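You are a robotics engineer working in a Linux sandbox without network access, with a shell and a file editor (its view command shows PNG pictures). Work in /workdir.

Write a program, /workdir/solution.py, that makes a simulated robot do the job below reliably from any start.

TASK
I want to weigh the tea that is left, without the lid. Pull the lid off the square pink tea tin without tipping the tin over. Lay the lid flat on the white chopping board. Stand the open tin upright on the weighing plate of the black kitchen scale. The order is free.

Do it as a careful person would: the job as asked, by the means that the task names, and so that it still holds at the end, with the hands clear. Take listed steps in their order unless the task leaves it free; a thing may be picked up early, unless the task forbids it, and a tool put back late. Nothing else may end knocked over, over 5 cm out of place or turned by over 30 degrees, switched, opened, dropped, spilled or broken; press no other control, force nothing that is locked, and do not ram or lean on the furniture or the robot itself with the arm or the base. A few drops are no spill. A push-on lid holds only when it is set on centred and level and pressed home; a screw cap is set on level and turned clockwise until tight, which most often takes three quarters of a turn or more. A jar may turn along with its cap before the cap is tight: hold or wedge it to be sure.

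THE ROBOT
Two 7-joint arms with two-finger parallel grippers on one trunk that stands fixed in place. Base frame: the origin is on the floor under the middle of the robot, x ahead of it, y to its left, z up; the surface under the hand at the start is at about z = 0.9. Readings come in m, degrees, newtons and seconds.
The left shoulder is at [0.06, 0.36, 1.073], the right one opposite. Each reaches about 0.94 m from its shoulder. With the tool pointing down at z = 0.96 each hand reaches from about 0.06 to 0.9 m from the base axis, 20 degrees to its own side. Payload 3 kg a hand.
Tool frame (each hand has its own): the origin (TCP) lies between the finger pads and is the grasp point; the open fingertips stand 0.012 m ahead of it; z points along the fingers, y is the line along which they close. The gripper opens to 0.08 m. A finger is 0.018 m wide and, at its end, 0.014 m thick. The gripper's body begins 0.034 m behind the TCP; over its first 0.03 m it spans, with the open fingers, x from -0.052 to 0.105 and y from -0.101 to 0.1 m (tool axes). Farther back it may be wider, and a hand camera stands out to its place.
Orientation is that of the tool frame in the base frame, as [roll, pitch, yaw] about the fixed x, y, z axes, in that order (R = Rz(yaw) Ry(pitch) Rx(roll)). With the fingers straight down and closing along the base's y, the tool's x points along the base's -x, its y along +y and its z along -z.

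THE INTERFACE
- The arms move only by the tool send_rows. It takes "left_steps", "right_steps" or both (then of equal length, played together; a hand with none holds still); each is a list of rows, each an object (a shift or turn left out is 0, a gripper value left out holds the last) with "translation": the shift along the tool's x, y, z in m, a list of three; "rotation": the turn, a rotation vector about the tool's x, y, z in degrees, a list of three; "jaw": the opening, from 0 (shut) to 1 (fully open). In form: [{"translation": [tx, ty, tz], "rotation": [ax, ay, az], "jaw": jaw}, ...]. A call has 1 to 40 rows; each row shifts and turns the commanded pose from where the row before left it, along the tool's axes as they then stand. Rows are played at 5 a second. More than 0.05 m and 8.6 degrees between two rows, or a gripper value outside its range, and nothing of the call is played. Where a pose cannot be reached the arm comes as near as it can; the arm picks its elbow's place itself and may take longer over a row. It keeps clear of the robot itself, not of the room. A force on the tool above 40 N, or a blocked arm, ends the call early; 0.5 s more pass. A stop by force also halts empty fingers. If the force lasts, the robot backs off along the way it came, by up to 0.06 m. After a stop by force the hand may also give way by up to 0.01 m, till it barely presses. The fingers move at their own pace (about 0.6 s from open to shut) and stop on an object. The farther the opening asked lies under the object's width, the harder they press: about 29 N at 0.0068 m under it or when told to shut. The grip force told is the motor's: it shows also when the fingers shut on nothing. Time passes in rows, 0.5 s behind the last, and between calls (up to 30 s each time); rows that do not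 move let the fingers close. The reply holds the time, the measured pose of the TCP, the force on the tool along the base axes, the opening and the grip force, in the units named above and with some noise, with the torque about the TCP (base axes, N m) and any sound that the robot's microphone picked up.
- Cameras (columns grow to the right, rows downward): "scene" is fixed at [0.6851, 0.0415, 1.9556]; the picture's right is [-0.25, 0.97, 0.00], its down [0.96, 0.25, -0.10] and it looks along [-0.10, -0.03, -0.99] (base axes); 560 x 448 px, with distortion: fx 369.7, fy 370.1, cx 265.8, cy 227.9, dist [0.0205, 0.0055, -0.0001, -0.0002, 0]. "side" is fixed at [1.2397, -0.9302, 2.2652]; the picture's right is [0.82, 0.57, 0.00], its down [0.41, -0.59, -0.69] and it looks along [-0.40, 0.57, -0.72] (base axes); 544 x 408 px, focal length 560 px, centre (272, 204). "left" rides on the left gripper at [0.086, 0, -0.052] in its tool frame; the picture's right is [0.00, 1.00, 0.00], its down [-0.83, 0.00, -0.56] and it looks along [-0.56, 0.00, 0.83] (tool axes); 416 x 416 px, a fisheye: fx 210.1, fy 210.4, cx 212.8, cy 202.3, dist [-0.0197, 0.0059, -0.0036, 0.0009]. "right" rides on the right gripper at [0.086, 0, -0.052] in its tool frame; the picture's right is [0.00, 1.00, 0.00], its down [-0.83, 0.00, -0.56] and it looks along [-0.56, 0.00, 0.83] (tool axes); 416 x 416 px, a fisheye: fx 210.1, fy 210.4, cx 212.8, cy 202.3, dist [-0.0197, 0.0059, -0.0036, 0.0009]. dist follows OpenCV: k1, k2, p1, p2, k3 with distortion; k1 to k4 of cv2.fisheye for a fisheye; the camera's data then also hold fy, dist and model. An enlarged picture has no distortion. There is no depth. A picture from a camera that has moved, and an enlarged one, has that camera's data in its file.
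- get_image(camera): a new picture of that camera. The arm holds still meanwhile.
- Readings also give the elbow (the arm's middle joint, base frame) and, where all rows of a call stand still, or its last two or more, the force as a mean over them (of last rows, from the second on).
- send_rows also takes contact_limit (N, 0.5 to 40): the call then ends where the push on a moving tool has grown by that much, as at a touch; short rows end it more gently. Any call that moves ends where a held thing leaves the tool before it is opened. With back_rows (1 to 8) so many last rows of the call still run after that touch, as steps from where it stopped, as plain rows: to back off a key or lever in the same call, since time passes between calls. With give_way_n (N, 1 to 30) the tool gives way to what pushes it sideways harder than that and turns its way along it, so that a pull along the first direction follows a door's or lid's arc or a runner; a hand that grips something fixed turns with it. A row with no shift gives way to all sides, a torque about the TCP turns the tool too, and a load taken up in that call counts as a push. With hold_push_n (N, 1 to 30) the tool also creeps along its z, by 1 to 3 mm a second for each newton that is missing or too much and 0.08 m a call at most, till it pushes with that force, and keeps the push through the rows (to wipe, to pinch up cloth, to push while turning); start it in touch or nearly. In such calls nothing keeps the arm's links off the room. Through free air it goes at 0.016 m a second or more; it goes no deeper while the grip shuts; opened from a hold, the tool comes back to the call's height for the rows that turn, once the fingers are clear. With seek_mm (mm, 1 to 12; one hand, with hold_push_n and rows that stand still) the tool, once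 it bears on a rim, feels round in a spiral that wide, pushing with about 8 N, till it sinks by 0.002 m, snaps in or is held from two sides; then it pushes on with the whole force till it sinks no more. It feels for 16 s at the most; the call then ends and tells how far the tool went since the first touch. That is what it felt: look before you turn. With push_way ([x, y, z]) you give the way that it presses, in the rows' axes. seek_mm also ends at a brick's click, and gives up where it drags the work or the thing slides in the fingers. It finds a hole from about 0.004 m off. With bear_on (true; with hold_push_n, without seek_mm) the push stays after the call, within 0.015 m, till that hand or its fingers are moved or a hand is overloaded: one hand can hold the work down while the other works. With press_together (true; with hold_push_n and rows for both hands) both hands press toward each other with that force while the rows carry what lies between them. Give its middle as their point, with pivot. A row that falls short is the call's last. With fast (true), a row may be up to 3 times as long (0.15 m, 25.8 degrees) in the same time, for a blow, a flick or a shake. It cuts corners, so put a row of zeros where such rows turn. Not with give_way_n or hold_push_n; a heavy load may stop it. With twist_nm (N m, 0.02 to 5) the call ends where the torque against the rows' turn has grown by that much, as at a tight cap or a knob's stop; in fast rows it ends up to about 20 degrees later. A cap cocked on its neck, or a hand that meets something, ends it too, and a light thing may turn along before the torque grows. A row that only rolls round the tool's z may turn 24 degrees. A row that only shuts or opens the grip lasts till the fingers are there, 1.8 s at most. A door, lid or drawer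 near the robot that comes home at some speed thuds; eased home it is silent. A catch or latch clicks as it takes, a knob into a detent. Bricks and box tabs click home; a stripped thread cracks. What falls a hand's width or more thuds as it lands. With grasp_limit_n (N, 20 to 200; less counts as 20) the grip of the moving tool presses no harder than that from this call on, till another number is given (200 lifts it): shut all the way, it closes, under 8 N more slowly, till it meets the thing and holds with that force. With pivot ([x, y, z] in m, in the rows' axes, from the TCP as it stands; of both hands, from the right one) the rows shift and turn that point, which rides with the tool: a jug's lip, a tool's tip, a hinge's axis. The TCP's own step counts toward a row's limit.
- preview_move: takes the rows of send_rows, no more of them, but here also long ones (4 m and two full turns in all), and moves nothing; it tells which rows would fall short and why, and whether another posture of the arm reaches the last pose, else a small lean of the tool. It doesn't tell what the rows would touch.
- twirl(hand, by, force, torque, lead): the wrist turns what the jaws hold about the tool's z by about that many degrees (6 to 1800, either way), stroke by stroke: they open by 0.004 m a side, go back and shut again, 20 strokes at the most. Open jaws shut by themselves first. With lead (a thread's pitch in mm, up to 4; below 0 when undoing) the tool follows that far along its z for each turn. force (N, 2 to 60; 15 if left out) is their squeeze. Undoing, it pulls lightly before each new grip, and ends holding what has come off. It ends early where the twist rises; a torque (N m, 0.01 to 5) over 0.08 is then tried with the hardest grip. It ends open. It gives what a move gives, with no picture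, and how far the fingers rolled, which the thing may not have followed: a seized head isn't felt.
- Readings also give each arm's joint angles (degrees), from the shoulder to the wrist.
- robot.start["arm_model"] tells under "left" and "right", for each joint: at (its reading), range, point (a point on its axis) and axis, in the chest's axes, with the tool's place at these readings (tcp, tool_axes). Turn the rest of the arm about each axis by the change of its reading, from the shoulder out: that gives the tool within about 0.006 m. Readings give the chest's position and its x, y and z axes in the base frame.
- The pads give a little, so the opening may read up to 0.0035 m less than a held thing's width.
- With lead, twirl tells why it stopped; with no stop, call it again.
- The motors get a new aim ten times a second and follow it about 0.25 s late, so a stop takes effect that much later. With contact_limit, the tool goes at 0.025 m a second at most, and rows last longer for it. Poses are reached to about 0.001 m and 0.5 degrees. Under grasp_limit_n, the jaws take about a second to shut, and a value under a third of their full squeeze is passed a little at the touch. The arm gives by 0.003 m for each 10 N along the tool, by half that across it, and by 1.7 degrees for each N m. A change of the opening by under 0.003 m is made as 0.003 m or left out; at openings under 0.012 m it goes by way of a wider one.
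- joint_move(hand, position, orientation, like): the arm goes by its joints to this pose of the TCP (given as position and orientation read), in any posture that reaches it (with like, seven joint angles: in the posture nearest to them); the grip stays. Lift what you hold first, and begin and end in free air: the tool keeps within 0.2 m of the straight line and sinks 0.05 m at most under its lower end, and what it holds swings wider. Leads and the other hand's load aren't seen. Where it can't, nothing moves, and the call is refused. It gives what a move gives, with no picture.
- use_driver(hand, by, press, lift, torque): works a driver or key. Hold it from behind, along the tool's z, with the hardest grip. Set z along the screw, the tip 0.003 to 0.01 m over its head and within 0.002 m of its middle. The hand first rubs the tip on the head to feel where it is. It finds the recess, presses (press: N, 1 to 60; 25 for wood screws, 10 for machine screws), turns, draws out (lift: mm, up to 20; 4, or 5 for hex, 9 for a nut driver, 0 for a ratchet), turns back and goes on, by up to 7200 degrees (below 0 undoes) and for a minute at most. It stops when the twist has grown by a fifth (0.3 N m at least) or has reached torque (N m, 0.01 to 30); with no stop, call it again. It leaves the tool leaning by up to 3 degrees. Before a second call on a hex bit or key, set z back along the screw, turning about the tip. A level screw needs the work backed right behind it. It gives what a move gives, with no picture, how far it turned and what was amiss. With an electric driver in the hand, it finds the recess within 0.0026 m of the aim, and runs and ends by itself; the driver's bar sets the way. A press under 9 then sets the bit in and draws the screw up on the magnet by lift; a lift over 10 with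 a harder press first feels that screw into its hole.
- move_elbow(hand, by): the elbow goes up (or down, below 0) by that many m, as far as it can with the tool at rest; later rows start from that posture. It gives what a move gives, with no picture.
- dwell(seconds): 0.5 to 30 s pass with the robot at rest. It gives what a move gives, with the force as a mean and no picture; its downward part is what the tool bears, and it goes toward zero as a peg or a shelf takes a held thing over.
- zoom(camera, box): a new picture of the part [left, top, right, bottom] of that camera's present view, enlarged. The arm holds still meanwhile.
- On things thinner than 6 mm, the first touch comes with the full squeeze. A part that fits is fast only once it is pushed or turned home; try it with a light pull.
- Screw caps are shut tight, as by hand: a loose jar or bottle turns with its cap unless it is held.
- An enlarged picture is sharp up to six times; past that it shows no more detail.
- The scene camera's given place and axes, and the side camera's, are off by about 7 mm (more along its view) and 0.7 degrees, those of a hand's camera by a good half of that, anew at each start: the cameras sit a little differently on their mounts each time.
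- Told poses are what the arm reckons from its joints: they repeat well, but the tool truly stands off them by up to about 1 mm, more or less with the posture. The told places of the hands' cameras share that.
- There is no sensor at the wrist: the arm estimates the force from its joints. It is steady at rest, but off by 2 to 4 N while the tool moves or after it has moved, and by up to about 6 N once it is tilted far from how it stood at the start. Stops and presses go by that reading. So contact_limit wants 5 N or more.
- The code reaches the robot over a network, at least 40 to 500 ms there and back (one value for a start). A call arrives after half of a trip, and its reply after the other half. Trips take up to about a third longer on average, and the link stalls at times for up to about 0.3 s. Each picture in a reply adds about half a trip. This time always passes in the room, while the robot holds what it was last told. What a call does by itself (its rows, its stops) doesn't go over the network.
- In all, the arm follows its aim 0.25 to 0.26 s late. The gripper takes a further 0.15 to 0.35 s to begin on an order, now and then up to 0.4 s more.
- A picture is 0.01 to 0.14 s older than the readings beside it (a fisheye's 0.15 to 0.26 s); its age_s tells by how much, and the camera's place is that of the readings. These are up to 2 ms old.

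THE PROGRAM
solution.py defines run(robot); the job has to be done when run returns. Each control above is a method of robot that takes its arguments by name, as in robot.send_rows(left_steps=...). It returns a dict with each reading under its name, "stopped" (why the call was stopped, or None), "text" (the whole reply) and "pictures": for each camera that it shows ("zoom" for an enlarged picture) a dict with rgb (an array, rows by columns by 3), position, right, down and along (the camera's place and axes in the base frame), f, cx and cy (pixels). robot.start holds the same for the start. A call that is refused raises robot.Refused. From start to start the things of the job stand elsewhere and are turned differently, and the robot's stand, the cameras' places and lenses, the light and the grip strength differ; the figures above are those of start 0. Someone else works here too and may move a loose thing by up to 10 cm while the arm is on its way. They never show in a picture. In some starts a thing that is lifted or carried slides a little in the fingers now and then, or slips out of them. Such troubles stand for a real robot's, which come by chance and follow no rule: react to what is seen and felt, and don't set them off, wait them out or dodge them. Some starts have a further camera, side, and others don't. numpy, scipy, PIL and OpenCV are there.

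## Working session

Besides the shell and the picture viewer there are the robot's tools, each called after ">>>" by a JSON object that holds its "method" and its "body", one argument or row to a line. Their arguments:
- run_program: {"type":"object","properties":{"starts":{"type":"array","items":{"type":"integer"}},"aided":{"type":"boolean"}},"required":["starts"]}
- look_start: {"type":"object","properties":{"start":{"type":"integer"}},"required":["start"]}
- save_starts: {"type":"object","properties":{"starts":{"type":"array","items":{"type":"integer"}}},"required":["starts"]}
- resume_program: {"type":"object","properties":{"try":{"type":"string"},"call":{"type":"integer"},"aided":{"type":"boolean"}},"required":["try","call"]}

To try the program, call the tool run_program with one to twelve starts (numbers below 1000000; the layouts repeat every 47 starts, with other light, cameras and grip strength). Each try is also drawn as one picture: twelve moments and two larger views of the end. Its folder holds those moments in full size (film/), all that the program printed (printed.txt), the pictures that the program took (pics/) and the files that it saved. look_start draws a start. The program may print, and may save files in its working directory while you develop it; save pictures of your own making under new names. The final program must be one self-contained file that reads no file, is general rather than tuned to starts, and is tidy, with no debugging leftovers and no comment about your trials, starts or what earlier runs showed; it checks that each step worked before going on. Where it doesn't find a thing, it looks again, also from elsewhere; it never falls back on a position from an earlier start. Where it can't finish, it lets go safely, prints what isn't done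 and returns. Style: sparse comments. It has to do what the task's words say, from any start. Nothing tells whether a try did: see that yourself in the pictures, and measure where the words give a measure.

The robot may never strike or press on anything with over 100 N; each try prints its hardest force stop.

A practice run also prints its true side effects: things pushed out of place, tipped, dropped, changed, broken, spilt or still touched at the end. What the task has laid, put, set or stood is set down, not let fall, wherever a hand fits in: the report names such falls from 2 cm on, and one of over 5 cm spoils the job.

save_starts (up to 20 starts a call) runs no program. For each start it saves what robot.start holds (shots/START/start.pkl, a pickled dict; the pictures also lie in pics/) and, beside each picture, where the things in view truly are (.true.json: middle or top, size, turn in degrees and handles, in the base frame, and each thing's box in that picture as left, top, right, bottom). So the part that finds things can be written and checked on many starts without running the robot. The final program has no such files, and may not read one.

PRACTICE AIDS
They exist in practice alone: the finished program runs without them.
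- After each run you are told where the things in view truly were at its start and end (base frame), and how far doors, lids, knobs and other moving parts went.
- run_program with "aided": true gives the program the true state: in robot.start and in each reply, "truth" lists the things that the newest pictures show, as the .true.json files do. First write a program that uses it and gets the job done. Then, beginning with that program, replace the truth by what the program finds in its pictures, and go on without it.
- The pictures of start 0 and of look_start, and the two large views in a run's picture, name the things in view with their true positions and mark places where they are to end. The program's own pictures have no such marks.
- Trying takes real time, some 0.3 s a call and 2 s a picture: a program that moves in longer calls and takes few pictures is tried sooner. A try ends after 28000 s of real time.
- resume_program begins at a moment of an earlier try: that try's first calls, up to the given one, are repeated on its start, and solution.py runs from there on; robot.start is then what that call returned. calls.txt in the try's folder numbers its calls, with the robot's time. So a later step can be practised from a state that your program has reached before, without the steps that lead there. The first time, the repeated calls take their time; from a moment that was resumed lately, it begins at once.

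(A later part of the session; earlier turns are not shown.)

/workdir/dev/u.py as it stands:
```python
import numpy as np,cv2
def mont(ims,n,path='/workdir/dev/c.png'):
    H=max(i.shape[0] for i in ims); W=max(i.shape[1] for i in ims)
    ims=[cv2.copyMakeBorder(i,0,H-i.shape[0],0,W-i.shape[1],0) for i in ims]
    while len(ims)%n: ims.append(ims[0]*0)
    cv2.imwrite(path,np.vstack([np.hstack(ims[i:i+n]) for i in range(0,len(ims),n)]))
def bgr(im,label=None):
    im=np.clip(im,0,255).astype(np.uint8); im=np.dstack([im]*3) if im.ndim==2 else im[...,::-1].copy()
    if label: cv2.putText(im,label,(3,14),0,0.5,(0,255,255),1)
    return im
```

```bash
cd /workdir; ls; ls dev; wc -l dev/main.py; cat dev/main.py
```

```text
dev
pics
runs
shots
solution.py
start0
c.png
collect.py
crop.py
ds.py
e1.py
e2.py
e3.py
e4.py
e5.py
e6.py
e7.py
k2.py
kin.py
last.sh
lib.py
lib2.py
m1.png
m2.png
main.py
meas.py
mont.py
mounts.pkl
pics.py
pv.py
showkeep.py
summ.py
t0.py
t1.py
t2.py
t3.py
t4.py
t5.py
t6.py
t7.py
t8.py
u.py
v1.py
v2.py
v3.py
wrap.py
x1.py
805 dev/main.py
"""Pulls the lid off the tea tin, stands the tin on the scale and lays the lid on the chopping board.

The right hand takes the lid by its top plate, which only just fits the jaws, so both hand cameras
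are first calibrated on the counter's pattern. The left hand holds and carries the tin from the side.
"""
import itertools
from collections import namedtuple

import cv2
import numpy as np
from scipy import fft
from scipy.ndimage import gaussian_filter
from scipy.optimize import least_squares
from scipy.spatial.transform import Rotation

UP = np.array([0.0, 0.0, 1.0])
COUNTER, BOARD_TOP, SCALE_TOP = 0.900, 0.912, 0.918
TIN_HEIGHT, TIN_BEAD, CLOSED_TOP = 0.113, 0.094, 1.016
LID_HEIGHT = 0.018
PLATE_OFFSET = 0.018                       # the weighing plate lies behind the scale's middle
LID_GRIP = 0.0095                          # TCP over the lid's top
TIN_GRIP = np.array([-0.010, 0.0, 0.071])  # TCP from the tin's foot: ahead, left, up
OPEN, REACH = 0.08, 0.76

Shape = namedtuple('Shape', 'length width radius shade step')
Found = namedtuple('Found', 'centre yaw score')
Tin = namedtuple('Tin', 'foot axes score')


class Unfinished(Exception):
    pass


# ---------------------------------------------------------------- geometry

def turn(vector):
    return Rotation.from_rotvec(vector, degrees=True).as_matrix()


def spin(yaw):
    return turn([0, 0, yaw])


def downward(yaw, pitch=0, roll=0):
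    """Tool axes with the fingers pointing down."""
    return spin(yaw) @ turn([0, pitch, 0]) @ turn([roll, 0, 0]) @ np.diag([-1.0, 1.0, -1.0])


def sideways(heading, dip=0):
    """Tool axes with the fingers pointing along a heading and the camera on top."""
    return spin(heading) @ turn([0, dip, 0]) @ np.array([[0, 0, 1.0], [0, -1, 0], [1, 0, 0]])


def heading_of(vector):
    return np.degrees(np.arctan2(vector[1], vector[0]))


def squared_to(yaw, near):
    """The yaw nearest to another that a square can't tell from this one."""
    return near + (yaw - near + 45) % 90 - 45


def at_height(point, z):
    return np.array([point[0], point[1], z])


def apart(a, b):
    return np.hypot(a[0] - b[0], a[1] - b[1])


def clearance(point, thing, shape):
    """How far a point lies outside a thing's rectangle; below 0 inside."""
    beyond = np.abs((point - thing.centre) @ spin(thing.yaw))[:2] - np.array(shape[:2]) / 2
    return np.linalg.norm(np.maximum(beyond, 0)) + min(beyond.max(), 0)


def lean(tin):
    return np.degrees(np.arccos(min(tin.axes[2, 2], 1)))


def lowest(tin):
    return tin.foot[2] - 0.037 * np.abs(tin.axes[2, :2]).sum()


def grid(low, high, step, z):
    x, y = np.meshgrid(np.arange(low[0], high[0], step), np.arange(low[1], high[1], step), indexing='ij')
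    return np.dstack([x, y, np.full_like(x, z)])


def outline(length, width, radius, spacing):
    """Points round a rounded rectangle, with their outward normals."""
    points, normals = [], []
    half = np.array([length, width]) / 2 - radius
    for quarter, corner in enumerate([(1, 1), (-1, 1), (-1, -1), (1, -1)]):
        angles = np.pi / 2 * (quarter + np.linspace(0, 1, int(1.57 * radius / spacing) + 2))
        arc = np.column_stack([np.cos(angles), np.sin(angles)])
        arc, normal, run = arc[:-1], arc[-1], 2 * half[quarter % 2]
        along = np.linspace(0, run, int(run / spacing) + 1)[:-1, None] * [-normal[1], normal[0]]
        points += [half * corner + radius * arc, half * corner + radius * normal + along]
        normals += [arc, np.tile(normal, (len(along), 1))]
    return [np.pad(np.vstack(a), ((0, 0), (0, 1))) for a in (points, normals)]


# ---------------------------------------------------------------- cameras

class View:
    """A picture with its camera; mount is a correction (mm, degrees) in the camera's axes."""

    def __init__(self, picture, mount=np.zeros(6)):
        self.rgb = picture['rgb'].astype(np.float32)
        self.fisheye = picture.get('model') == 'fisheye'
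        self.dist = picture.get('dist', np.zeros(5))
        self.focal = np.array([picture['f'], picture.get('fy', picture['f'])])
        self.middle = np.array([picture['cx'], picture['cy']])
        self.told = np.array(picture['position']), np.column_stack([picture[k] for k in ('right', 'down', 'along')])
        self.place, self.axes = self.mounted(mount)

    def mounted(self, mount):
        place, axes = self.told
        return place + axes @ mount[:3] / 1000, axes @ turn(mount[3:])

    def project(self, points):
        local = (points - self.place) @ self.axes
        xy, z, k = local[..., :2], local[..., 2:], self.dist
        if self.fisheye:
            r = np.maximum(np.linalg.norm(xy, axis=-1, keepdims=True), 1e-9)
            a = np.minimum(np.arctan2(r, z), 1.5)
            xy = xy / r * a * np.polyval([k[3], k[2], k[1], k[0], 1], a * a)
        else:
            xy = np.clip(xy / np.maximum(z, 1e-3), -1.2, 1.2)
            xy = xy * np.polyval([k[4], k[1], k[0], 1], np.sum(xy * xy, -1, keepdims=True))
        return self.middle + self.focal * xy

    def shows(self, pixels, fingers=True):
        """Which pixels show the room, rather than nothing or the hand itself."""
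        u, v = pixels[..., 0], pixels[..., 1]
        rows, columns = self.rgb.shape[:2]
        inside = (u > 1) & (v > 1) & (u < columns - 2) & (v < rows - 2)
        if not self.fisheye:
            return inside
        u, v = np.abs(u - self.middle[0]), v - self.middle[1]
        finger = fingers & (u > 62) & (v > 42 + np.maximum(u - 115, 0) * 0.8)
        return inside & (np.hypot(u, v) < 208) & (v < 135 - 0.0012 * u * u) & ~finger

    def sample(self, image, points):
        pixels = self.project(points).astype(np.float32)
        return cv2.remap(image, pixels, None, cv2.INTER_LINEAR), self.shows(pixels)


def speckle(view, points):
    """The counter's pattern as seen from above, freed of the lighting."""
    grey, seen = view.sample(np.log(view.rgb.mean(2) + 12), points)
    offset = view.place - points
    seen &= np.linalg.norm(offset[..., :2], axis=2) < 1.3 * offset[..., 2]
    return cv2.GaussianBlur(grey, (0, 0), 1) - cv2.GaussianBlur(grey, (0, 0), 5), seen


def matches(first, second, reach, step=0.002, half=14):
    """Pairs of counter points, one by each view, that show the same patch."""
    points = grid((0.35, -0.7), (1.15, 0.7), step, COUNTER)
    (a, in_a), (b, in_b) = speckle(first, points), speckle(second, points)
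    both = cv2.erode((in_a & in_b).astype(np.uint8), np.ones((2 * half + 1,) * 2, np.uint8))
    wide, pairs = half + reach, []
    for i, j in itertools.product(*[range(wide, n - wide, 10) for n in a.shape]):
        if not both[i, j]:
            continue
        patch = a[i - half:i + half + 1, j - half:j + half + 1]
        score = cv2.matchTemplate(b[i - wide:i + wide + 1, j - wide:j + wide + 1], patch, cv2.TM_CCOEFF_NORMED)
        m, n = np.unravel_index(score.argmax(), score.shape)
        if score[m, n] < 0.7 or not (0 < m < 2 * reach and 0 < n < 2 * reach):
            continue
        peak = score[m - 1:m + 2, n - 1:n + 2]
        slope = np.array([peak[2, 1] - peak[0, 1], peak[1, 2] - peak[1, 0]]) / 2
        mixed = (peak[0, 0] + peak[2, 2] - peak[0, 2] - peak[2, 0]) / 4
        bend = -np.array([[np.diff(peak[:, 1], 2)[0], mixed], [mixed, np.diff(peak[1], 2)[0]]])
        if np.linalg.eigvalsh(bend)[0] > 0.04:
            shift = np.array([m, n]) - reach + np.linalg.solve(bend, slope)
            pairs.append([points[i, j], points[i, j] + np.append(shift * step, 0)])
    return np.array(pairs).reshape(-1, 2, 3)


def find_mount(pictures):
    """The correction that makes a hand camera's views of the counter agree, and how many patches then do."""
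    def landing(view, rays, guess):
        place, axes = view.mounted(guess)
        rays = rays @ axes.T
        return place[:2] + rays[:, :2] * (COUNTER - place[2]) / rays[:, 2:]

    def gaps(guess):
        return 1000 * np.vstack([landing(*a, guess) - landing(*b, guess) for a, b in sightings])

    mount = np.zeros(6)
    for reach, tolerances in ((12, (4, 1, 0.5)), (3, (0.5,))):
        sightings = []
        for pair in itertools.combinations([View(p, mount) for p in pictures], 2):
            points = matches(*pair, reach)
            sightings.append([(v, (points[:, i] - v.place) @ v.axes) for i, v in enumerate(pair)])
        for tolerance in tolerances:
            mount = least_squares(lambda g: np.append(gaps(g), g / [8, 8, 8, 1, 1, 1]), mount,
                                  loss='cauchy', f_scale=tolerance).x
    return mount, np.sum(np.linalg.norm(gaps(mount), axis=1) < 1)


# ---------------------------------------------------------------- finding things

def pinkness(rgb):
    return (rgb[..., 0] + rgb[..., 2] - 2 * rgb[..., 1]) / (rgb.sum(2) + 60)


def lightness(rgb):
    return np.log(rgb.mean(2) + 12) / 3


def darkness(rgb):
    return -lightness(rgb)


LID = Shape(0.076, 0.076, 0.015, pinkness, 0.002)
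BOARD = Shape(0.30, 0.20, 0.002, lightness, 0.003)
SCALE = Shape(0.22, 0.17, 0.018, darkness, 0.003)


def slopes(image, blur):
    image = cv2.GaussianBlur(image, (0, 0), blur)
    return np.gradient(image, axis=0) + 1j * np.gradient(image, axis=1)


def find_shape(view, shape, z, low, high, yaws):
    """The best place for a flat shape at height z; the score is the share of its outline that shows."""
    margin = np.hypot(shape.length, shape.width) / 2 + shape.step
    points = grid(np.subtract(low, margin), np.add(high, margin), shape.step, z)
    plan, seen = view.sample(shape.shade(view.rgb), points)
    slope = slopes(plan, 1)
    field = fft.fft2(seen * slope / np.hypot(np.abs(slope), 0.008), [fft.next_fast_len(n) for n in plan.shape])
    rim, normals = outline(*shape[:3], shape.step)
    edge = int(margin / shape.step)
    best = Found(None, 0, -1)
    for yaw in yaws:
        kernel = np.zeros_like(field)
        cells = np.round(rim @ spin(-yaw) / shape.step).astype(int)
        np.add.at(kernel, (cells[:, 0], cells[:, 1]), -normals @ spin(-yaw) @ [1, 1j, 0] / len(rim))
        score = fft.ifft2(field * fft.fft2(kernel).conj()).real
        score = score[edge:plan.shape[0] - edge, edge:plan.shape[1] - edge]
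        i, j = np.unravel_index(score.argmax(), score.shape)
        if score[i, j] > best.score:
            best = Found(points[i + edge, j + edge], yaw, score[i, j])
    return best


def find_board(view):
    return find_shape(view, BOARD, BOARD_TOP, (0.35, -0.15), (0.8, 0.5), range(0, 180, 3))


def find_scale(view):
    return find_shape(view, SCALE, SCALE_TOP, (0.6, -0.1), (1.05, 0.45), range(-60, 61, 2))


def find_lid(view, heights, low, high):
    return max((find_shape(view, LID, z, low, high, range(0, 90, 6)) for z in heights), key=lambda f: f.score)


def measure_lid(view, lid):
    """Fits the lid's outline closely, in a view from above; its apparent size gives its height."""
    centre, yaw = lid.centre, lid.yaw
    pink = view.rgb @ np.float32([1, -2, 1])
    for reach in (0.008, 0.004, 0.003, 0.003):
        rim, normals = [a @ spin(-yaw) for a in outline(*LID[:3], 0.002)]
        offsets = np.linspace(-reach, reach, 41)
        across, _ = view.sample(pink, centre + rim[:, None] + offsets[:, None] * normals[:, None])
        fall = -gaussian_filter(across, 1.5, order=(0, 1), mode=('wrap', 'nearest'))
        weight = np.maximum(fall - 0.6 * fall.max(1, keepdims=True), 0) + 1e-9
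        gaps = weight @ offsets / weight.sum(1)
        terms = np.column_stack([normals[:, :2], np.cross(rim, normals)[:, 2], np.ones(len(rim))])
        fit = least_squares(lambda p: 1000 * (terms @ p - gaps), np.zeros(4), loss='cauchy', f_scale=130 * reach)
        dx, dy, twist, growth = fit.x
        centre = view.place + (centre + [dx, dy, 0] - view.place) / (1 + 2 * growth / LID.width)
        yaw += np.degrees(twist)
    return Found(centre, yaw, np.mean(np.abs(fit.fun) < 0.8))


def tin_edges():
    """Points on the open tin's edges: place, tangent, wall normal and kind (0 rim, 1 ring, 2 flank)."""
    ring, normals = outline(0.073, 0.073, 0.015, 0.008)
    along, up, one = np.cross(UP, normals), np.tile(UP, (len(ring), 1)), np.ones(len(ring))
    rounded = np.abs(normals).max(1) < 0.99
    parts = [(ring + up * TIN_HEIGHT, along, normals, 0 * one)]
    parts += [[a[::2] for a in (ring + up * z, along, normals, one)] for z in (0.002, TIN_BEAD)]
    parts += [[a[rounded] for a in (ring + up * z, up, normals, 2 * one)] for z in (0.02, 0.05, 0.08)]
    return [np.concatenate(a) for a in zip(*parts)]


def edge_field(view, blur):
    """The direction of the edges at each pixel, with doubled angles so that light and dark count alike."""
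    slope = np.dstack([slopes(np.log(view.rgb[..., c] + 15), 0.8) for c in range(3)])
    strength = gaussian_filter((np.abs(slope) ** 2).mean(2), blur)
    return gaussian_filter((slope ** 2).mean(2), blur) / (strength + 0.035 ** 2 / blur)


def fit_tin(views, guess, spread, count=3000):
    """Searches round a guess for the open tin's pose; spread is in m and degrees, in the tin's axes."""
    points, tangents, normals, kind = tin_edges()

    def poses(shifts):
        axes = guess.axes @ turn(shifts[:, 3:])
        return guess.foot + (TIN_HEIGHT * UP + shifts[:, :3]) @ guess.axes.T - TIN_HEIGHT * axes[..., 2], axes

    def rate(shifts, view, field):
        feet, axes = poses(shifts)
        axes = axes.transpose(0, 2, 1)
        places = feet[:, None] + points @ axes
        sight = view.place - places
        facing = np.sum(normals @ axes * sight, 2) / np.linalg.norm(sight, axis=2)
        weight = np.select([kind == 0, kind == 1], [1, facing > 0.1], np.maximum(1 - np.abs(facing) / 0.3, 0))
        pixels = view.project(places)
        way = (view.project(places + 0.001 * tangents @ axes) - pixels) @ [1j, 1] + 1e-9
        seen = view.shows(pixels, fingers=False)
        u, v = np.moveaxis(np.round(pixels * seen[..., None]).astype(int), 2, 0)
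        match = -(field[v, u] * way.conj() / way).real
        return np.sum(weight * seen * match, 1) / np.sum(weight * (seen | (kind == 0)), 1)

    random = np.random.default_rng(0)
    shifts = random.normal(size=(count, 6)) * spread
    for blur, sizes in ((3, (200, 150, 100)), (2, (80, 60, 40)), (1, (30, 20, 15, 10))):
        fields = [edge_field(view, blur) for view in views]
        for size in sizes:
            score = np.mean([rate(shifts, *pair) for pair in zip(views, fields)], 0)
            score -= 0.004 * np.sum((shifts / spread) ** 2, 1)
            best = shifts[np.argsort(-score)[:size]]
            a, b, c = best[random.integers(size, size=(3, count // 4))]
            shifts = np.vstack([best, a + (b - c) * random.uniform(0, 0.7, (len(a), 1))])
< truncated lines 380-526 >
... hand.travel(at_height(lid.centre - 0.075 * axes[:, 0], max(lid.centre[2] + 0.115, 1.06)), axes)
            view = hand.look()
            lid = find_lid(view, [lid.centre[2]], lid.centre[:2] - 0.12, lid.centre[:2] + 0.12)
            if lid.score < 0.55:
                return None
            lid = measure_lid(view, lid)
            lid = lid._replace(yaw=squared_to(lid.yaw, yaw))
            if not COUNTER < lid.centre[2] < CLOSED_TOP + 0.04:
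                return None
            if lid.score > 0.6 and apart(lid.centre, view.place) < 0.028 and abs(lid.yaw - yaw) < 15:
                return lid
        return None

    def seek_lid(self, hand, heights):
        """Looks for the lid where it was last, and then from elsewhere."""
        def guesses():
            if self.lid:
                yield self.lid
            for view in itertools.chain(hand.look_around(), (self.fixed_view() for _ in range(1))):
                guess = find_lid(view, heights, (0.33, -0.62), (self.scale.centre[0] - 0.05, 0.5))
                if guess.score > 0.55 and hand.reaches(guess.centre):
                    yield guess

        for guess in guesses():
            lid = self.view_lid(hand, guess)
            if lid:
                self.lid = lid
                return lid
        raise Unfinished('the lid was not found')

    def take_lid(self, hand, heights, offset=0.0):
        """Lowers the open jaws round the lid's top plate; where a fingertip lands on it, aims anew."""
        for miss, trial in enumerate((0, 0.001, -0.001, 0, 0.002, -0.002, 0.0035, -0.0035)):
            lid = self.seek_lid(hand, heights) if miss else self.lid
            axes = downward(lid.yaw)
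            spot = lid.centre + axes @ [offset, hand.aim + trial, 0]
            hand.travel(spot + 0.027 * UP, axes)
            hand.move(spot + 0.022 * UP, axes)
            hand.move(spot + 0.003 * UP, axes, speed=0.01, touch=6)
            hand.jaws(0.068)
            if hand.holds:
                hand.aim += trial
                return
            hand.jaws(OPEN)
        raise Unfinished('the lid could not be gripped')

    def release_lid(self, hand, top):
        """Sets down what the hand still holds by the lid, with the lid's top at that height, and lets go."""
        if hand.holds:
            hand.set_down(hand.position[2] - LID_GRIP - top)
        hand.jaws(OPEN)
        self.lid = Found(at_height(hand.position, top), heading_of(hand.axes[:, 0]), 1)
        hand.shift(0.02 * UP, speed=0.05)

    def bring_tin(self):
        """Moves the closed tin to a clear spot that both hands reach, square to the robot."""
        hand = self.right
        lid = self.seek_lid(hand, [CLOSED_TOP])
        spot = np.array([np.median([lid.centre[0], self.board.centre[0], self.plate[0] - 0.285]), -0.19, 0])
        while clearance(spot, self.board, BOARD) < 0.09:
            spot[1] -= 0.01
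        for _ in range(5):
            if apart(lid.centre, spot) < 0.02 and abs(squared_to(lid.yaw, 0)) < 6:
                return
            self.take_lid(hand, [CLOSED_TOP])
            if hand.shift(0.016 * UP, speed=0.03):
                hand.move(at_height(spot, hand.position[2]), downward(hand.lid_yaw), speed=0.08)
            self.release_lid(hand, CLOSED_TOP)
            lid = self.seek_lid(hand, [CLOSED_TOP])
        raise Unfinished('the tin could not be brought within reach of both hands')

    def pull_lid(self):
        left, right = self.left, self.right
        offset = 0.012  # keeps the two hands apart
        for _ in range(4):
            self.take_lid(right, [CLOSED_TOP], offset)
            away = at_height(right.axes[:, 0], 0)
            if not left.holds:
                self.survey()
                tin = Tin(at_height(right.position - offset * away, COUNTER), spin(heading_of(away)), 1)
                left.move(tin.foot - 0.2 * away + 0.2 * UP, sideways(heading_of(away), 25))
                self.face_tin(tin)
                if not self.grip_tin(tin):
                    right.jaws(OPEN)
                    self.seek_lid(right, [CLOSED_TOP])
                    continue
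            over_tin = self.lid
            if right.shift(0.028 * UP, speed=0.015) and right.shift(0.01 * away, speed=0.025, touch=8):
                right.shift(0.11 * away, speed=0.15)
            if right.holds and apart(right.position, over_tin.centre) > 0.1:
                right.set_down(right.position[2] - LID_GRIP - COUNTER - LID_HEIGHT)
                self.lid = Found(at_height(right.position, COUNTER + LID_HEIGHT), over_tin.yaw, 1)
                return
            self.release_lid(right, CLOSED_TOP)
            self.lid = self.view_lid(right, over_tin)
            if not self.lid or self.lid.centre[2] < CLOSED_TOP - 0.03:
                right.travel(*map(np.array, right.lookouts[1]))
                return
        raise Unfinished('the lid did not come off')

    def lay_lid(self):
        low, hand = [COUNTER + LID_HEIGHT + 0.006], self.right
        for _ in range(7):
            along = spin(self.board.yaw)[:, 0]
            spots = [s for s in (self.board.centre, self.board.centre - 0.045 * along) if hand.reaches(s)]
            if not hand.holds:
                hand.jaws(OPEN)
                lid = self.seek_lid(hand, low)
                if not spots and hand is self.right and self.left.reaches(lid.centre):
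                    self.park(hand)
                    hand = self.left
                    continue
                self.take_lid(hand, low)
            spot, top = (spots[0], BOARD_TOP) if spots else (self.handover_spot(), COUNTER)
            yaw = squared_to(self.board.yaw, hand.lid_yaw)
            if hand.move(at_height(hand.position, BOARD_TOP + LID_HEIGHT + LID_GRIP + 0.01), speed=0.05):
                hand.move(at_height(spot, hand.position[2]), downward(yaw), speed=0.08)
            self.release_lid(hand, top + LID_HEIGHT)
            if self.lid_lies_on_board(hand):
                return
        raise Unfinished('the lid could not be laid on the board')

    def handover_spot(self):
        """A place on the counter from which the left hand can take the lid on."""
        spot = self.board.centre.copy()
        while clearance(spot, self.board, BOARD) < 0.07 or not self.right.reaches(spot):
            spot[1] -= 0.01
        return spot

    def lid_lies_on_board(self, hand):
        hand.travel(at_height(hand.position, 1.2), downward(hand.lid_yaw))
        view = hand.look()
        board = find_board(view)
        if board.score > 0.75:
            self.board = board
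        near = self.lid.centre[:2]
        lid = find_lid(view, [BOARD_TOP + LID_HEIGHT], near - 0.15, near + 0.15)
        if lid.score < 0.6:
            return False
        self.lid = lid
        return clearance(lid.centre, self.board, BOARD) < -0.06

    # -- the open tin

    def grip_pose(self, tin):
        """The fingers lie along the tin's sides and point level, also where the tin leans."""
        near = heading_of(self.left.axes[:, 2])
        faces = [sign * tin.axes[:, i] for i in (0, 1) for sign in (1, -1)]
        across = max(faces, key=lambda face: -face @ spin(near)[:, 1])
        ahead = np.cross(UP, across) / np.hypot(*across[:2])
        position = tin.foot + TIN_GRIP[0] * ahead + TIN_GRIP[2] * tin.axes[:, 2]
        position[2] = max(position[2], COUNTER + TIN_GRIP[2])
        return position, np.column_stack([np.cross(across, ahead), across, ahead])

    def face_tin(self, tin):
        position, axes = self.grip_pose(tin)
        self.left.move(position - 0.08 * axes[:, 2], axes, speed=0.1)

    def grip_tin(self, tin):
        hand = self.left
        position, axes = self.grip_pose(tin)
        hand.move(position, axes, speed=0.025, touch=7)
        if np.linalg.norm(hand.position - position) < 0.012:
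            hand.jaws(0)
            if hand.holds and hand.width < 0.077:
                self.hold = Tin((tin.foot - hand.position) @ hand.axes, hand.axes.T @ tin.axes, 1)
                return True
        self.let_go_of_tin()
        return False

    def let_go_of_tin(self):
        self.left.jaws(OPEN)
        self.left.shift(-0.075 * self.left.axes[:, 2], speed=0.05)

    def held_tin(self):
        """Where the tin is if it still sits in the fingers as it last did."""
        hand = self.left
        return Tin(hand.position + hand.axes @ self.hold.foot, hand.axes @ self.hold.axes, 1)

    def check_hold(self):
        """Measures how the tin sits in the fingers now; None if they have lost it."""
        hand, guess = self.left, self.held_tin()
        if not hand.holds:
            return None
        view = hand.look()
        fallen = guess._replace(foot=at_height(guess.foot + 0.006 * hand.axes[:, 2], COUNTER + 0.008))
        tin = max(fit_tin([view], guess, np.array([0.004, 0.002, 0.004, 2, 3, 3]), 1200),
                  fit_tin([view], fallen, np.array([0.01, 0.003, 0.008, 4, 6, 5])), key=lambda t: t.score)
        if tin.score < 0.5:
            return guess
        self.hold = Tin((tin.foot - hand.position) @ hand.axes, hand.axes.T @ tin.axes, 1)
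        return tin

    def see_tin(self, guess):
        """Finds the tin, let go of, from low down and from higher up."""
        hand = self.left
        start, heading, views = hand.position, heading_of(hand.axes[:, 2]), [hand.look()]
        for back, rise, dip in ((0.05, 0.08, 20), (0.08, 0.15, 30)):
            hand.move(start - back * spin(heading)[:, 0] + rise * UP, sideways(heading, dip), speed=0.1)
            views.append(hand.look())
            tin = fit_tin(views, guess, np.array([0.02, 0.02, 0.008, 9, 9, 15]) * (len(views) - 1), 6000)
            if tin.score > 0.55 and lean(tin) < 30:
                return tin
        raise Unfinished('the open tin was not found standing')

    def retake_tin(self, tin):
        for _ in range(3):
            self.face_tin(tin)
            closer = fit_tin([self.left.look()], tin, np.array([0.002, 0.002, 0.002, 1, 1, 2]), 1200)
            if closer.score > 0.5 and self.grip_tin(tin):
                return
            tin = self.see_tin(tin)
        raise Unfinished('the open tin could not be gripped')

    def ground(self, point):
        """The height of the level surface round a point; None near an edge or on the scale."""
        from_board = clearance(point, self.board, BOARD)
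        if clearance(point, self.scale, SCALE) < 0.055 or -0.035 < from_board < 0.055:
            return None
        return BOARD_TOP if from_board < 0 else COUNTER

    def check_scale(self):
        """Makes sure that the scale is where it was, with the right hand's camera if the fixed one can't."""
        seen = find_scale(self.fixed_view())
        if seen.score > 0.68 and apart(seen.centre, self.scale.centre) < 0.03:
            return
        hand = self.right
        if hand.holds:
            self.release_lid(hand, COUNTER + LID_HEIGHT)
        hand.travel(at_height(hand.position, 1.3), hand.axes)
        for x in (0.66, 0.72):
            hand.move(np.array([x, -0.1, 1.3]), downward(55, -5))
            seen = find_scale(hand.look())
            if seen.score > 0.7:
                self.scale = seen
                break
        self.park(hand)

    def carry_tin(self):
        """Carries the tin to the weighing plate, checking the grip after each short stretch.

        It enters over the middle of the scale's front, clear of the button. False if the tin was let go of.
        """
        hand, checked = self.left, False
        for _ in range(60):
            tin = self.check_hold()
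            if not tin:
                return False
            slid = np.linalg.norm(hand.position - self.grip_pose(tin)[0]) > 0.008 or lean(tin) > 6
            if slid and self.ground(tin.foot):
                hand.set_down(lowest(tin) - self.ground(tin.foot))
                return False
            entry = self.plate - 0.19 * spin(self.scale.yaw)[:, 0]
            behind, beside, _ = (tin.foot - self.plate) @ spin(self.scale.yaw)
            entering = behind > -0.205 and abs(beside) < 0.015 + 0.3 * max(behind + 0.19, 0)
            if entering and not checked:
                self.check_scale()
                checked = True
                continue
            goal = self.plate if entering else entry
            rest = apart(tin.foot, goal)
            if entering and rest < 0.008:
                hand.set_down(lowest(tin) - SCALE_TOP)
                return True
            rise = (SCALE_TOP if clearance(tin.foot, self.scale, SCALE) < 0.1 else BOARD_TOP) + 0.009 - lowest(tin)
            if rise > 0.004:
                hand.shift(rise * UP, speed=0.04)
                continue
            stretch = min(rest, 0.03 if entering else 0.04)
            foot = tin.foot + at_height(goal - tin.foot, 0) * stretch / max(rest, 1e-6) + rise * UP
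            heading = np.interp(rest - stretch + (0 if entering else 0.19), (0, 0.19, 0.55), (-40, -50, -90))
            now = heading_of(hand.axes[:, 2])
            axes = sideways(np.clip(heading, now - 8, now + 8))
            hand.move(foot - axes @ self.hold.foot, axes, speed=0.05)
        raise Unfinished('the tin did not get to the scale')

    def stand_tin(self):
        hand = self.left
        for _ in range(8):
            arrived = self.carry_tin()
            guess = self.held_tin()
            self.let_go_of_tin()
            tin = self.see_tin(guess._replace(axes=spin(heading_of(hand.axes[:, 2]))))
            if arrived:
                back = hand.position, hand.axes
                self.park(hand)
                self.survey()
                if lean(tin) < 6 and apart(tin.foot, self.plate) < 0.025:
                    return
                self.park(hand)
                hand.move(np.array([0.55, 0.45, 1.2]), sideways(-40, 30))
                hand.move(*back)
            self.retake_tin(tin)
        raise Unfinished('the tin could not be stood on the weighing plate')

    def park(self, hand):
        if abs(hand.axes[2, 2]) < 0.7:
            hand.move(np.array([0.55, 0.45, 1.2]), sideways(-40, 30))
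        hand.travel(np.array([0.5, 1.2 * hand.shoulder[1], 1.25]), downward(0))

    def prepare(self):
        self.left.calibrate()
        self.survey()
        self.right.calibrate()
        self.bring_tin()

    def clear_hands(self):
        """Sets down whatever is still held and takes the hands away."""
        for hand in (self.left, self.right):
            if hand.holds:
                hand.set_down(0)
            hand.jaws(OPEN)
            if hand.position[2] < 1.1:
                hand.shift(-0.08 * hand.axes[:, 2], speed=0.05)
            self.park(hand)


def run(robot):
    job = Job(robot)
    try:
        job.prepare()
        job.pull_lid()
        job.stand_tin()
        job.park(job.left)
        job.lay_lid()
        print('Done.')
    except Unfinished as trouble:
        print('Not done:', trouble)
    job.clear_hands()
```

```bash
cd /workdir; cat dev/wrap.py; cat dev/x1.py; cat dev/pv.py; ls runs; ls runs/013*
```

```text
# ======== development wrapper ========
import pickle, sys, traceback
_run = run
_log = None
_known = {}
_DATA = []
def _f(a, n=3): return np.round(np.array(a, float), n).tolist()
def _who():
    f = sys._getframe(2); names = []
    while f:
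        if isinstance(f.f_locals.get('self'), Job) and f.f_code.co_name[0] != '<': names.append(f.f_code.co_name)
        f = f.f_back
    return '/'.join(names[::-1][-3:])
def _note(*a): print(*a, file=_log, flush=True)
class _Robot:
    def __init__(s, r):
        s.r = r; s.start = r.start; s.Refused = r.Refused; s.last = r.start; s.truth(r.start); s.hook = None
    def truth(s, r):
        for x in r.get('truth') or []: _known[x['name'] + ('_top' if 'top' in x else '')] = x
    def send_rows(s, **k):
        r = s.r.send_rows(**k); s.truth(r); s.last = r
        h = 'left' if 'left_steps' in k else 'right'; rows = k[h + '_steps']
        extra = [x[:60] for x in r['text'].split('\n') if not x.startswith(('left', 'right', 'chest', 'time', 'stopped'))]
        rel = ''
        for n in ('tea tin', 'lid'):
            if n in _known:
                d = (np.array(_known[n]['centre']) - r[h + '_position']) @ Rotation.from_euler('xyz', r[h + '_orientation'], degrees=True).as_matrix()
                if np.linalg.norm(d) < 0.06 and (n == 'lid') == (abs(abs(r[h + '_orientation'][0]) - 180) < 20 and abs(r[h + '_orientation'][1]) < 30): rel += f" {n}{_f(d * 1000, 1)}t{_known[n]['tilt']}"
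        st = r['stopped'] or ''
        _note(f"{r['time_s']:.1f} {_who()} {h[0]} {'J' if 'jaw' in rows[0] else ''}{_f(r[h + '_position'], 4)} w{r[h + '_grip_width']}{rel}", 'touch' if 'as much as' in st and 'other arm' not in st else st[:110], extra or '')
        return r
    def get_image(s, camera):
        r = s.r.get_image(camera=camera); s.truth(r)
        _DATA.append(dict(tag=_who(), cam=camera, pic=r['pictures'][camera], known=dict(_known), t=s.last['time_s']))
        return r
def _traced(name, show):
    fn = globals()[name]
    def g(*a, **k):
        out = fn(*a, **k); _note('   ', name, f'#{len(_DATA) - 1}', show(out)); return out
    globals()[name] = g
def _err(name, p):
    return f" err{_f((p - _known[name].get('top', _known[name].get('centre'))) * 1000, 1)}" if name in _known else ''
_traced('find_mount', lambda o: f'{_f(o[0], 2)} {o[1]}')
for _n, _t in (('find_board', 'chopping board_top'), ('find_scale', 'kitchen scale'), ('find_lid', 'lid'), ('measure_lid', 'lid')):
    _traced(_n, lambda o, t=_t: f'{_f(o.centre, 4)} yaw{o.yaw:.1f} s{o.score:.2f}' + _err(t, o.centre - (0.009 * UP if t != 'chopping board_top' else 0)))
_traced('fit_tin', lambda o: f'{_f(o.foot)} lean{lean(o):.0f} s{o.score:.2f}' + _err('tea tin', o.foot + 0.0563 * o.axes[:, 2]))
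def run(robot):
    global _log
    _log = open('log.txt', 'w')
    try: _run(_Robot(robot))
    except Exception: traceback.print_exc(file=sys.stdout)
    finally: pickle.dump(_DATA, open('data.pkl', 'wb'))

def _run(robot):
    job = Job(robot); R = job.right
    def raw(rows, **k):
        r = robot.send_rows(right_steps=rows, **k); R.readings.update(r); R.target = R.position, R.axes
        print(r['right_position'], r['right_orientation'], [x[:250] for x in r['text'].split('\n') if not x.startswith(('left', 'right', 'chest', 'time'))])
    R.move(np.array([0.75, -0.36, 1.2]), downward(0))
    raw([{'translation': [-0.04, 0, 0]}] * 6 + [{}])
    raw([{'translation': [0.04, 0, 0]}] * 6 + [{}])
    job.prepare(); job.pull_lid()
    R.shift(0.06 * UP); R.move(R.position + [0, -0.04, 0.08], downward(90, 0)); R.move(R.position, downward(90) @ turn([0, -60, 0]))
    R.move(R.position + [0, 0, -0.03], downward(90) @ turn([0, -100, 0]), speed=0.05)
    R.jaws(OPEN); robot.get_image(camera='scene'); R.shift(0.1 * UP)
    print(_known['lid'])
    c = np.array(_known['lid']['centre'])
    R.travel(at_height(c + [0, 0.075, 0], 1.12), downward(90)); R.look()
    R.travel(at_height(c + [0, 0.075, 0], 1.06), downward(90)); R.look()
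    for v in R.look_around(): pass
import pickle,sys
from u import *
ims=[]
for a in sys.argv[1:]:
    run,idx=a.split(':'); d=pickle.load(open(f'/workdir/runs/{run}/data.pkl','rb'))
    for i in eval(f'[{idx}]'):
        x=d[i]; im=x['pic']['rgb']
        if im.shape[1]>416: im=cv2.resize(im,(416,333))
        ims.append(bgr(im,f"{run[4:]} #{i} {x['tag'].split('/')[-1]}"))
mont(ims,4)
002_start0
003_start0
004_start0
005_start0
006_start0
007_start1
007_start2
007_start3
007_start4
008_start2
008_start3
009_start5
009_start6
010_start5
010_start6
011_start10
011_start11
011_start12
011_start13
011_start14
011_start15
011_start16
011_start17
011_start19
011_start7
011_start8
011_start9
012_start5
012_start6
013_start11
013_start2
013_start3
013_start7
runs/013_start11:
calls.txt
data.pkl
film
film.png
log.txt
pics
printed.txt
solution.py

runs/013_start2:
calls.txt
data.pkl
film
film.png
log.txt
pics
printed.txt
solution.py

runs/013_start3:
calls.txt
data.pkl
film
film.png
log.txt
pics
printed.txt
solution.py

runs/013_start7:
calls.txt
data.pkl
film
film.png
log.txt
pics
printed.txt
solution.py
```

```bash
cd /workdir; sed -n 325,530p dev/main.py
```

```text
        for size in sizes:
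            score = np.mean([rate(shifts, *pair) for pair in zip(views, fields)], 0)
            score -= 0.004 * np.sum((shifts / spread) ** 2, 1)
            best = shifts[np.argsort(-score)[:size]]
            a, b, c = best[random.integers(size, size=(3, count // 4))]
            shifts = np.vstack([best, a + (b - c) * random.uniform(0, 0.7, (len(a), 1))])
    feet, axes = poses(best[:1])
    return Tin(feet[0], axes[0], score.max())


# ---------------------------------------------------------------- the hands

class Hand:
    def __init__(self, robot, readings, name, side, lookouts):
        self.robot, self.readings, self.name, self.lookouts = robot, readings, name, lookouts
        self.shoulder = (0.06, 0.36 * side)
        self.lid_yaw = -90 * side
        self.mount = np.zeros(6)
        self.aim = 0.0
        self.target = self.position, self.axes

    @property
    def position(self):
        return np.array(self.readings[self.name + '_position'])

    @property
    def axes(self):
        return Rotation.from_euler('xyz', self.readings[self.name + '_orientation'], degrees=True).as_matrix()

    @property
    def width(self):
        return self.readings[self.name + '_grip_width']

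    @property
    def holds(self):
        return 0.0705 < self.width < 0.0795 and self.readings[self.name + '_finger_force'] > 5

    def reaches(self, point):
        return apart(point, self.shoulder) < REACH

    def send(self, rows, **limits):
        reply = self.robot.send_rows(**{self.name + '_steps': rows}, **limits)
        self.readings.update(reply)
        return reply['stopped']

    def move(self, position, axes=None, speed=0.2, touch=None):
        """Goes in a straight line; False where a touch or a slip ended the move."""
        start, now = self.target
        shift = position - start
        twist = np.zeros(3) if axes is None else Rotation.from_matrix(now.T @ axes).as_rotvec(degrees=True)
        count = int(max(np.linalg.norm(shift) / speed, np.linalg.norm(twist) / (15 + 120 * speed)) / 0.2) + 1
        count = min(count, 38)
        rows = []
        for share in np.ones(count) / count if touch else np.r_[0.5, np.ones(count - 1), 0.5, 0] / count:
            rows.append({'translation': (share * shift @ now).tolist(), 'rotation': (share * twist).tolist()})
            now = now @ turn(share * twist)
        stopped = self.send(rows, contact_limit=touch) if touch else self.send(rows)
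        arrived = not stopped and np.linalg.norm(self.position - position) < 0.004
        self.target = (position, now) if arrived else (self.position, self.axes)
        if stopped and not touch and 'left the tool' not in stopped:
            raise Unfinished(f'the {self.name} arm was stopped on its way')
        return not stopped

    def shift(self, by, **how):
        return self.move(self.target[0] + by, **how)

    def travel(self, position, axes):
        """Goes up first and down last, so that the way across is clear."""
        top = max(self.position[2], position[2])
        if self.position[2] < min(top, 1.1) - 0.005:
            self.move(at_height(self.position, min(top, 1.1)))
        self.move(at_height(position, min(top, max(position[2], 1.1))), axes)
        if self.position[2] > position[2] + 0.005:
            self.move(position, axes)

    def set_down(self, drop):
        """Lowers what it holds till that touches, expected after the given drop; False if it never does."""
        expected = self.position[2] - drop
        if drop > 0.02:
            self.move(at_height(self.position, expected + 0.016), speed=0.15)
        for _ in range(3):
            touched = not self.move(at_height(self.position, expected - 0.008), speed=0.01, touch=5)
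            if self.position[2] < expected + 0.005 or not self.holds:
                break
        return touched

    def jaws(self, width):
        self.send([{'jaw': width / OPEN}])

    def picture(self):
        return self.robot.get_image(camera=self.name)['pictures'][self.name]

    def look(self):
        return View(self.picture(), self.mount)

    def look_around(self):
        for position, axes in self.lookouts:
            self.travel(np.array(position), axes)
            yield self.look()

    def calibrate(self):
        pictures = [self.robot.start['pictures'][self.name]]
        for position, axes in reversed(self.lookouts):
            self.travel(np.array(position), axes)
            pictures.append(self.picture())
        self.mount, agreed = find_mount(pictures)
        if agreed < 40:
            raise Unfinished(f'the {self.name} camera could not be calibrated')


# ---------------------------------------------------------------- the job

def first_seen(find, views, name):
    for view in views:
        thing = find(view)
        if thing.score > 0.75:
            return thing
    raise Unfinished(f'the {name} was not found')


class Job:
    def __init__(self, robot):
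        self.robot = robot
        readings = dict(robot.start)
        self.left = Hand(robot, readings, 'left', 1, [
            ((0.58, 0.2, 1.3), downward(0, 12)), ((0.7, 0.25, 1.17), downward(-20, -15)),
            ((0.55, 0.3, 1.2), downward(-70, 0, -25))])
        self.right = Hand(robot, readings, 'right', -1, [
            ((0.54, -0.2, 1.25), downward(95, -10)), ((0.52, -0.3, 1.2), downward(45, -15)),
            ((0.58, -0.33, 1.17), downward(-10, -10))])
        self.board = self.scale = self.lid = self.hold = None

    @property
    def plate(self):
        return self.scale.centre + PLATE_OFFSET * spin(self.scale.yaw)[:, 0]

    def fixed_view(self):
        return View(self.robot.get_image(camera='scene')['pictures']['scene'])

    def survey(self):
        for_board, for_scale = itertools.tee(self.left.look_around())
        self.board = first_seen(find_board, for_board, 'chopping board')
        self.scale = first_seen(find_scale, for_scale, 'scale')

    # -- the lid

    def view_lid(self, hand, lid):
        """Measures the lid from straight above, where it shows no glare; None if it isn't there."""
        yaw = hand.lid_yaw
        for _ in range(3):
            yaw = squared_to(lid.yaw, yaw)
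            axes = downward(yaw)
            hand.travel(at_height(lid.centre - 0.075 * axes[:, 0], max(lid.centre[2] + 0.115, 1.06)), axes)
            view = hand.look()
            lid = find_lid(view, [lid.centre[2]], lid.centre[:2] - 0.12, lid.centre[:2] + 0.12)
            if lid.score < 0.55:
                return None
            lid = measure_lid(view, lid)
            lid = lid._replace(yaw=squared_to(lid.yaw, yaw))
            if not COUNTER < lid.centre[2] < CLOSED_TOP + 0.04:
                return None
            if lid.score > 0.6 and apart(lid.centre, view.place) < 0.028 and abs(lid.yaw - yaw) < 15:
                return lid
        return None

    def seek_lid(self, hand, heights):
        """Looks for the lid where it was last, and then from elsewhere."""
        def guesses():
            if self.lid:
                yield self.lid
            for view in itertools.chain(hand.look_around(), (self.fixed_view() for _ in range(1))):
                guess = find_lid(view, heights, (0.33, -0.62), (self.scale.centre[0] - 0.05, 0.5))
                if guess.score > 0.55 and hand.reaches(guess.centre):
                    yield guess

        for guess in guesses():
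            lid = self.view_lid(hand, guess)
            if lid:
                self.lid = lid
                return lid
        raise Unfinished('the lid was not found')

    def take_lid(self, hand, heights, offset=0.0):
        """Lowers the open jaws round the lid's top plate; where a fingertip lands on it, aims anew."""
        for miss, trial in enumerate((0, 0.001, -0.001, 0, 0.002, -0.002, 0.0035, -0.0035)):
            lid = self.seek_lid(hand, heights) if miss else self.lid
            axes = downward(lid.yaw)
            spot = lid.centre + axes @ [offset, hand.aim + trial, 0]
            hand.travel(spot + 0.027 * UP, axes)
            hand.move(spot + 0.022 * UP, axes)
            hand.move(spot + 0.003 * UP, axes, speed=0.01, touch=6)
            hand.jaws(0.068)
            if hand.holds:
                hand.aim += trial
                return
            hand.jaws(OPEN)
        raise Unfinished('the lid could not be gripped')

    def release_lid(self, hand, top):
        """Sets down what the hand still holds by the lid, with the lid's top at that height, and lets go."""
        if hand.holds:
            hand.set_down(hand.position[2] - LID_GRIP - top)
        hand.jaws(OPEN)
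        self.lid = Found(at_height(hand.position, top), heading_of(hand.axes[:, 0]), 1)
        hand.shift(0.02 * UP, speed=0.05)
```

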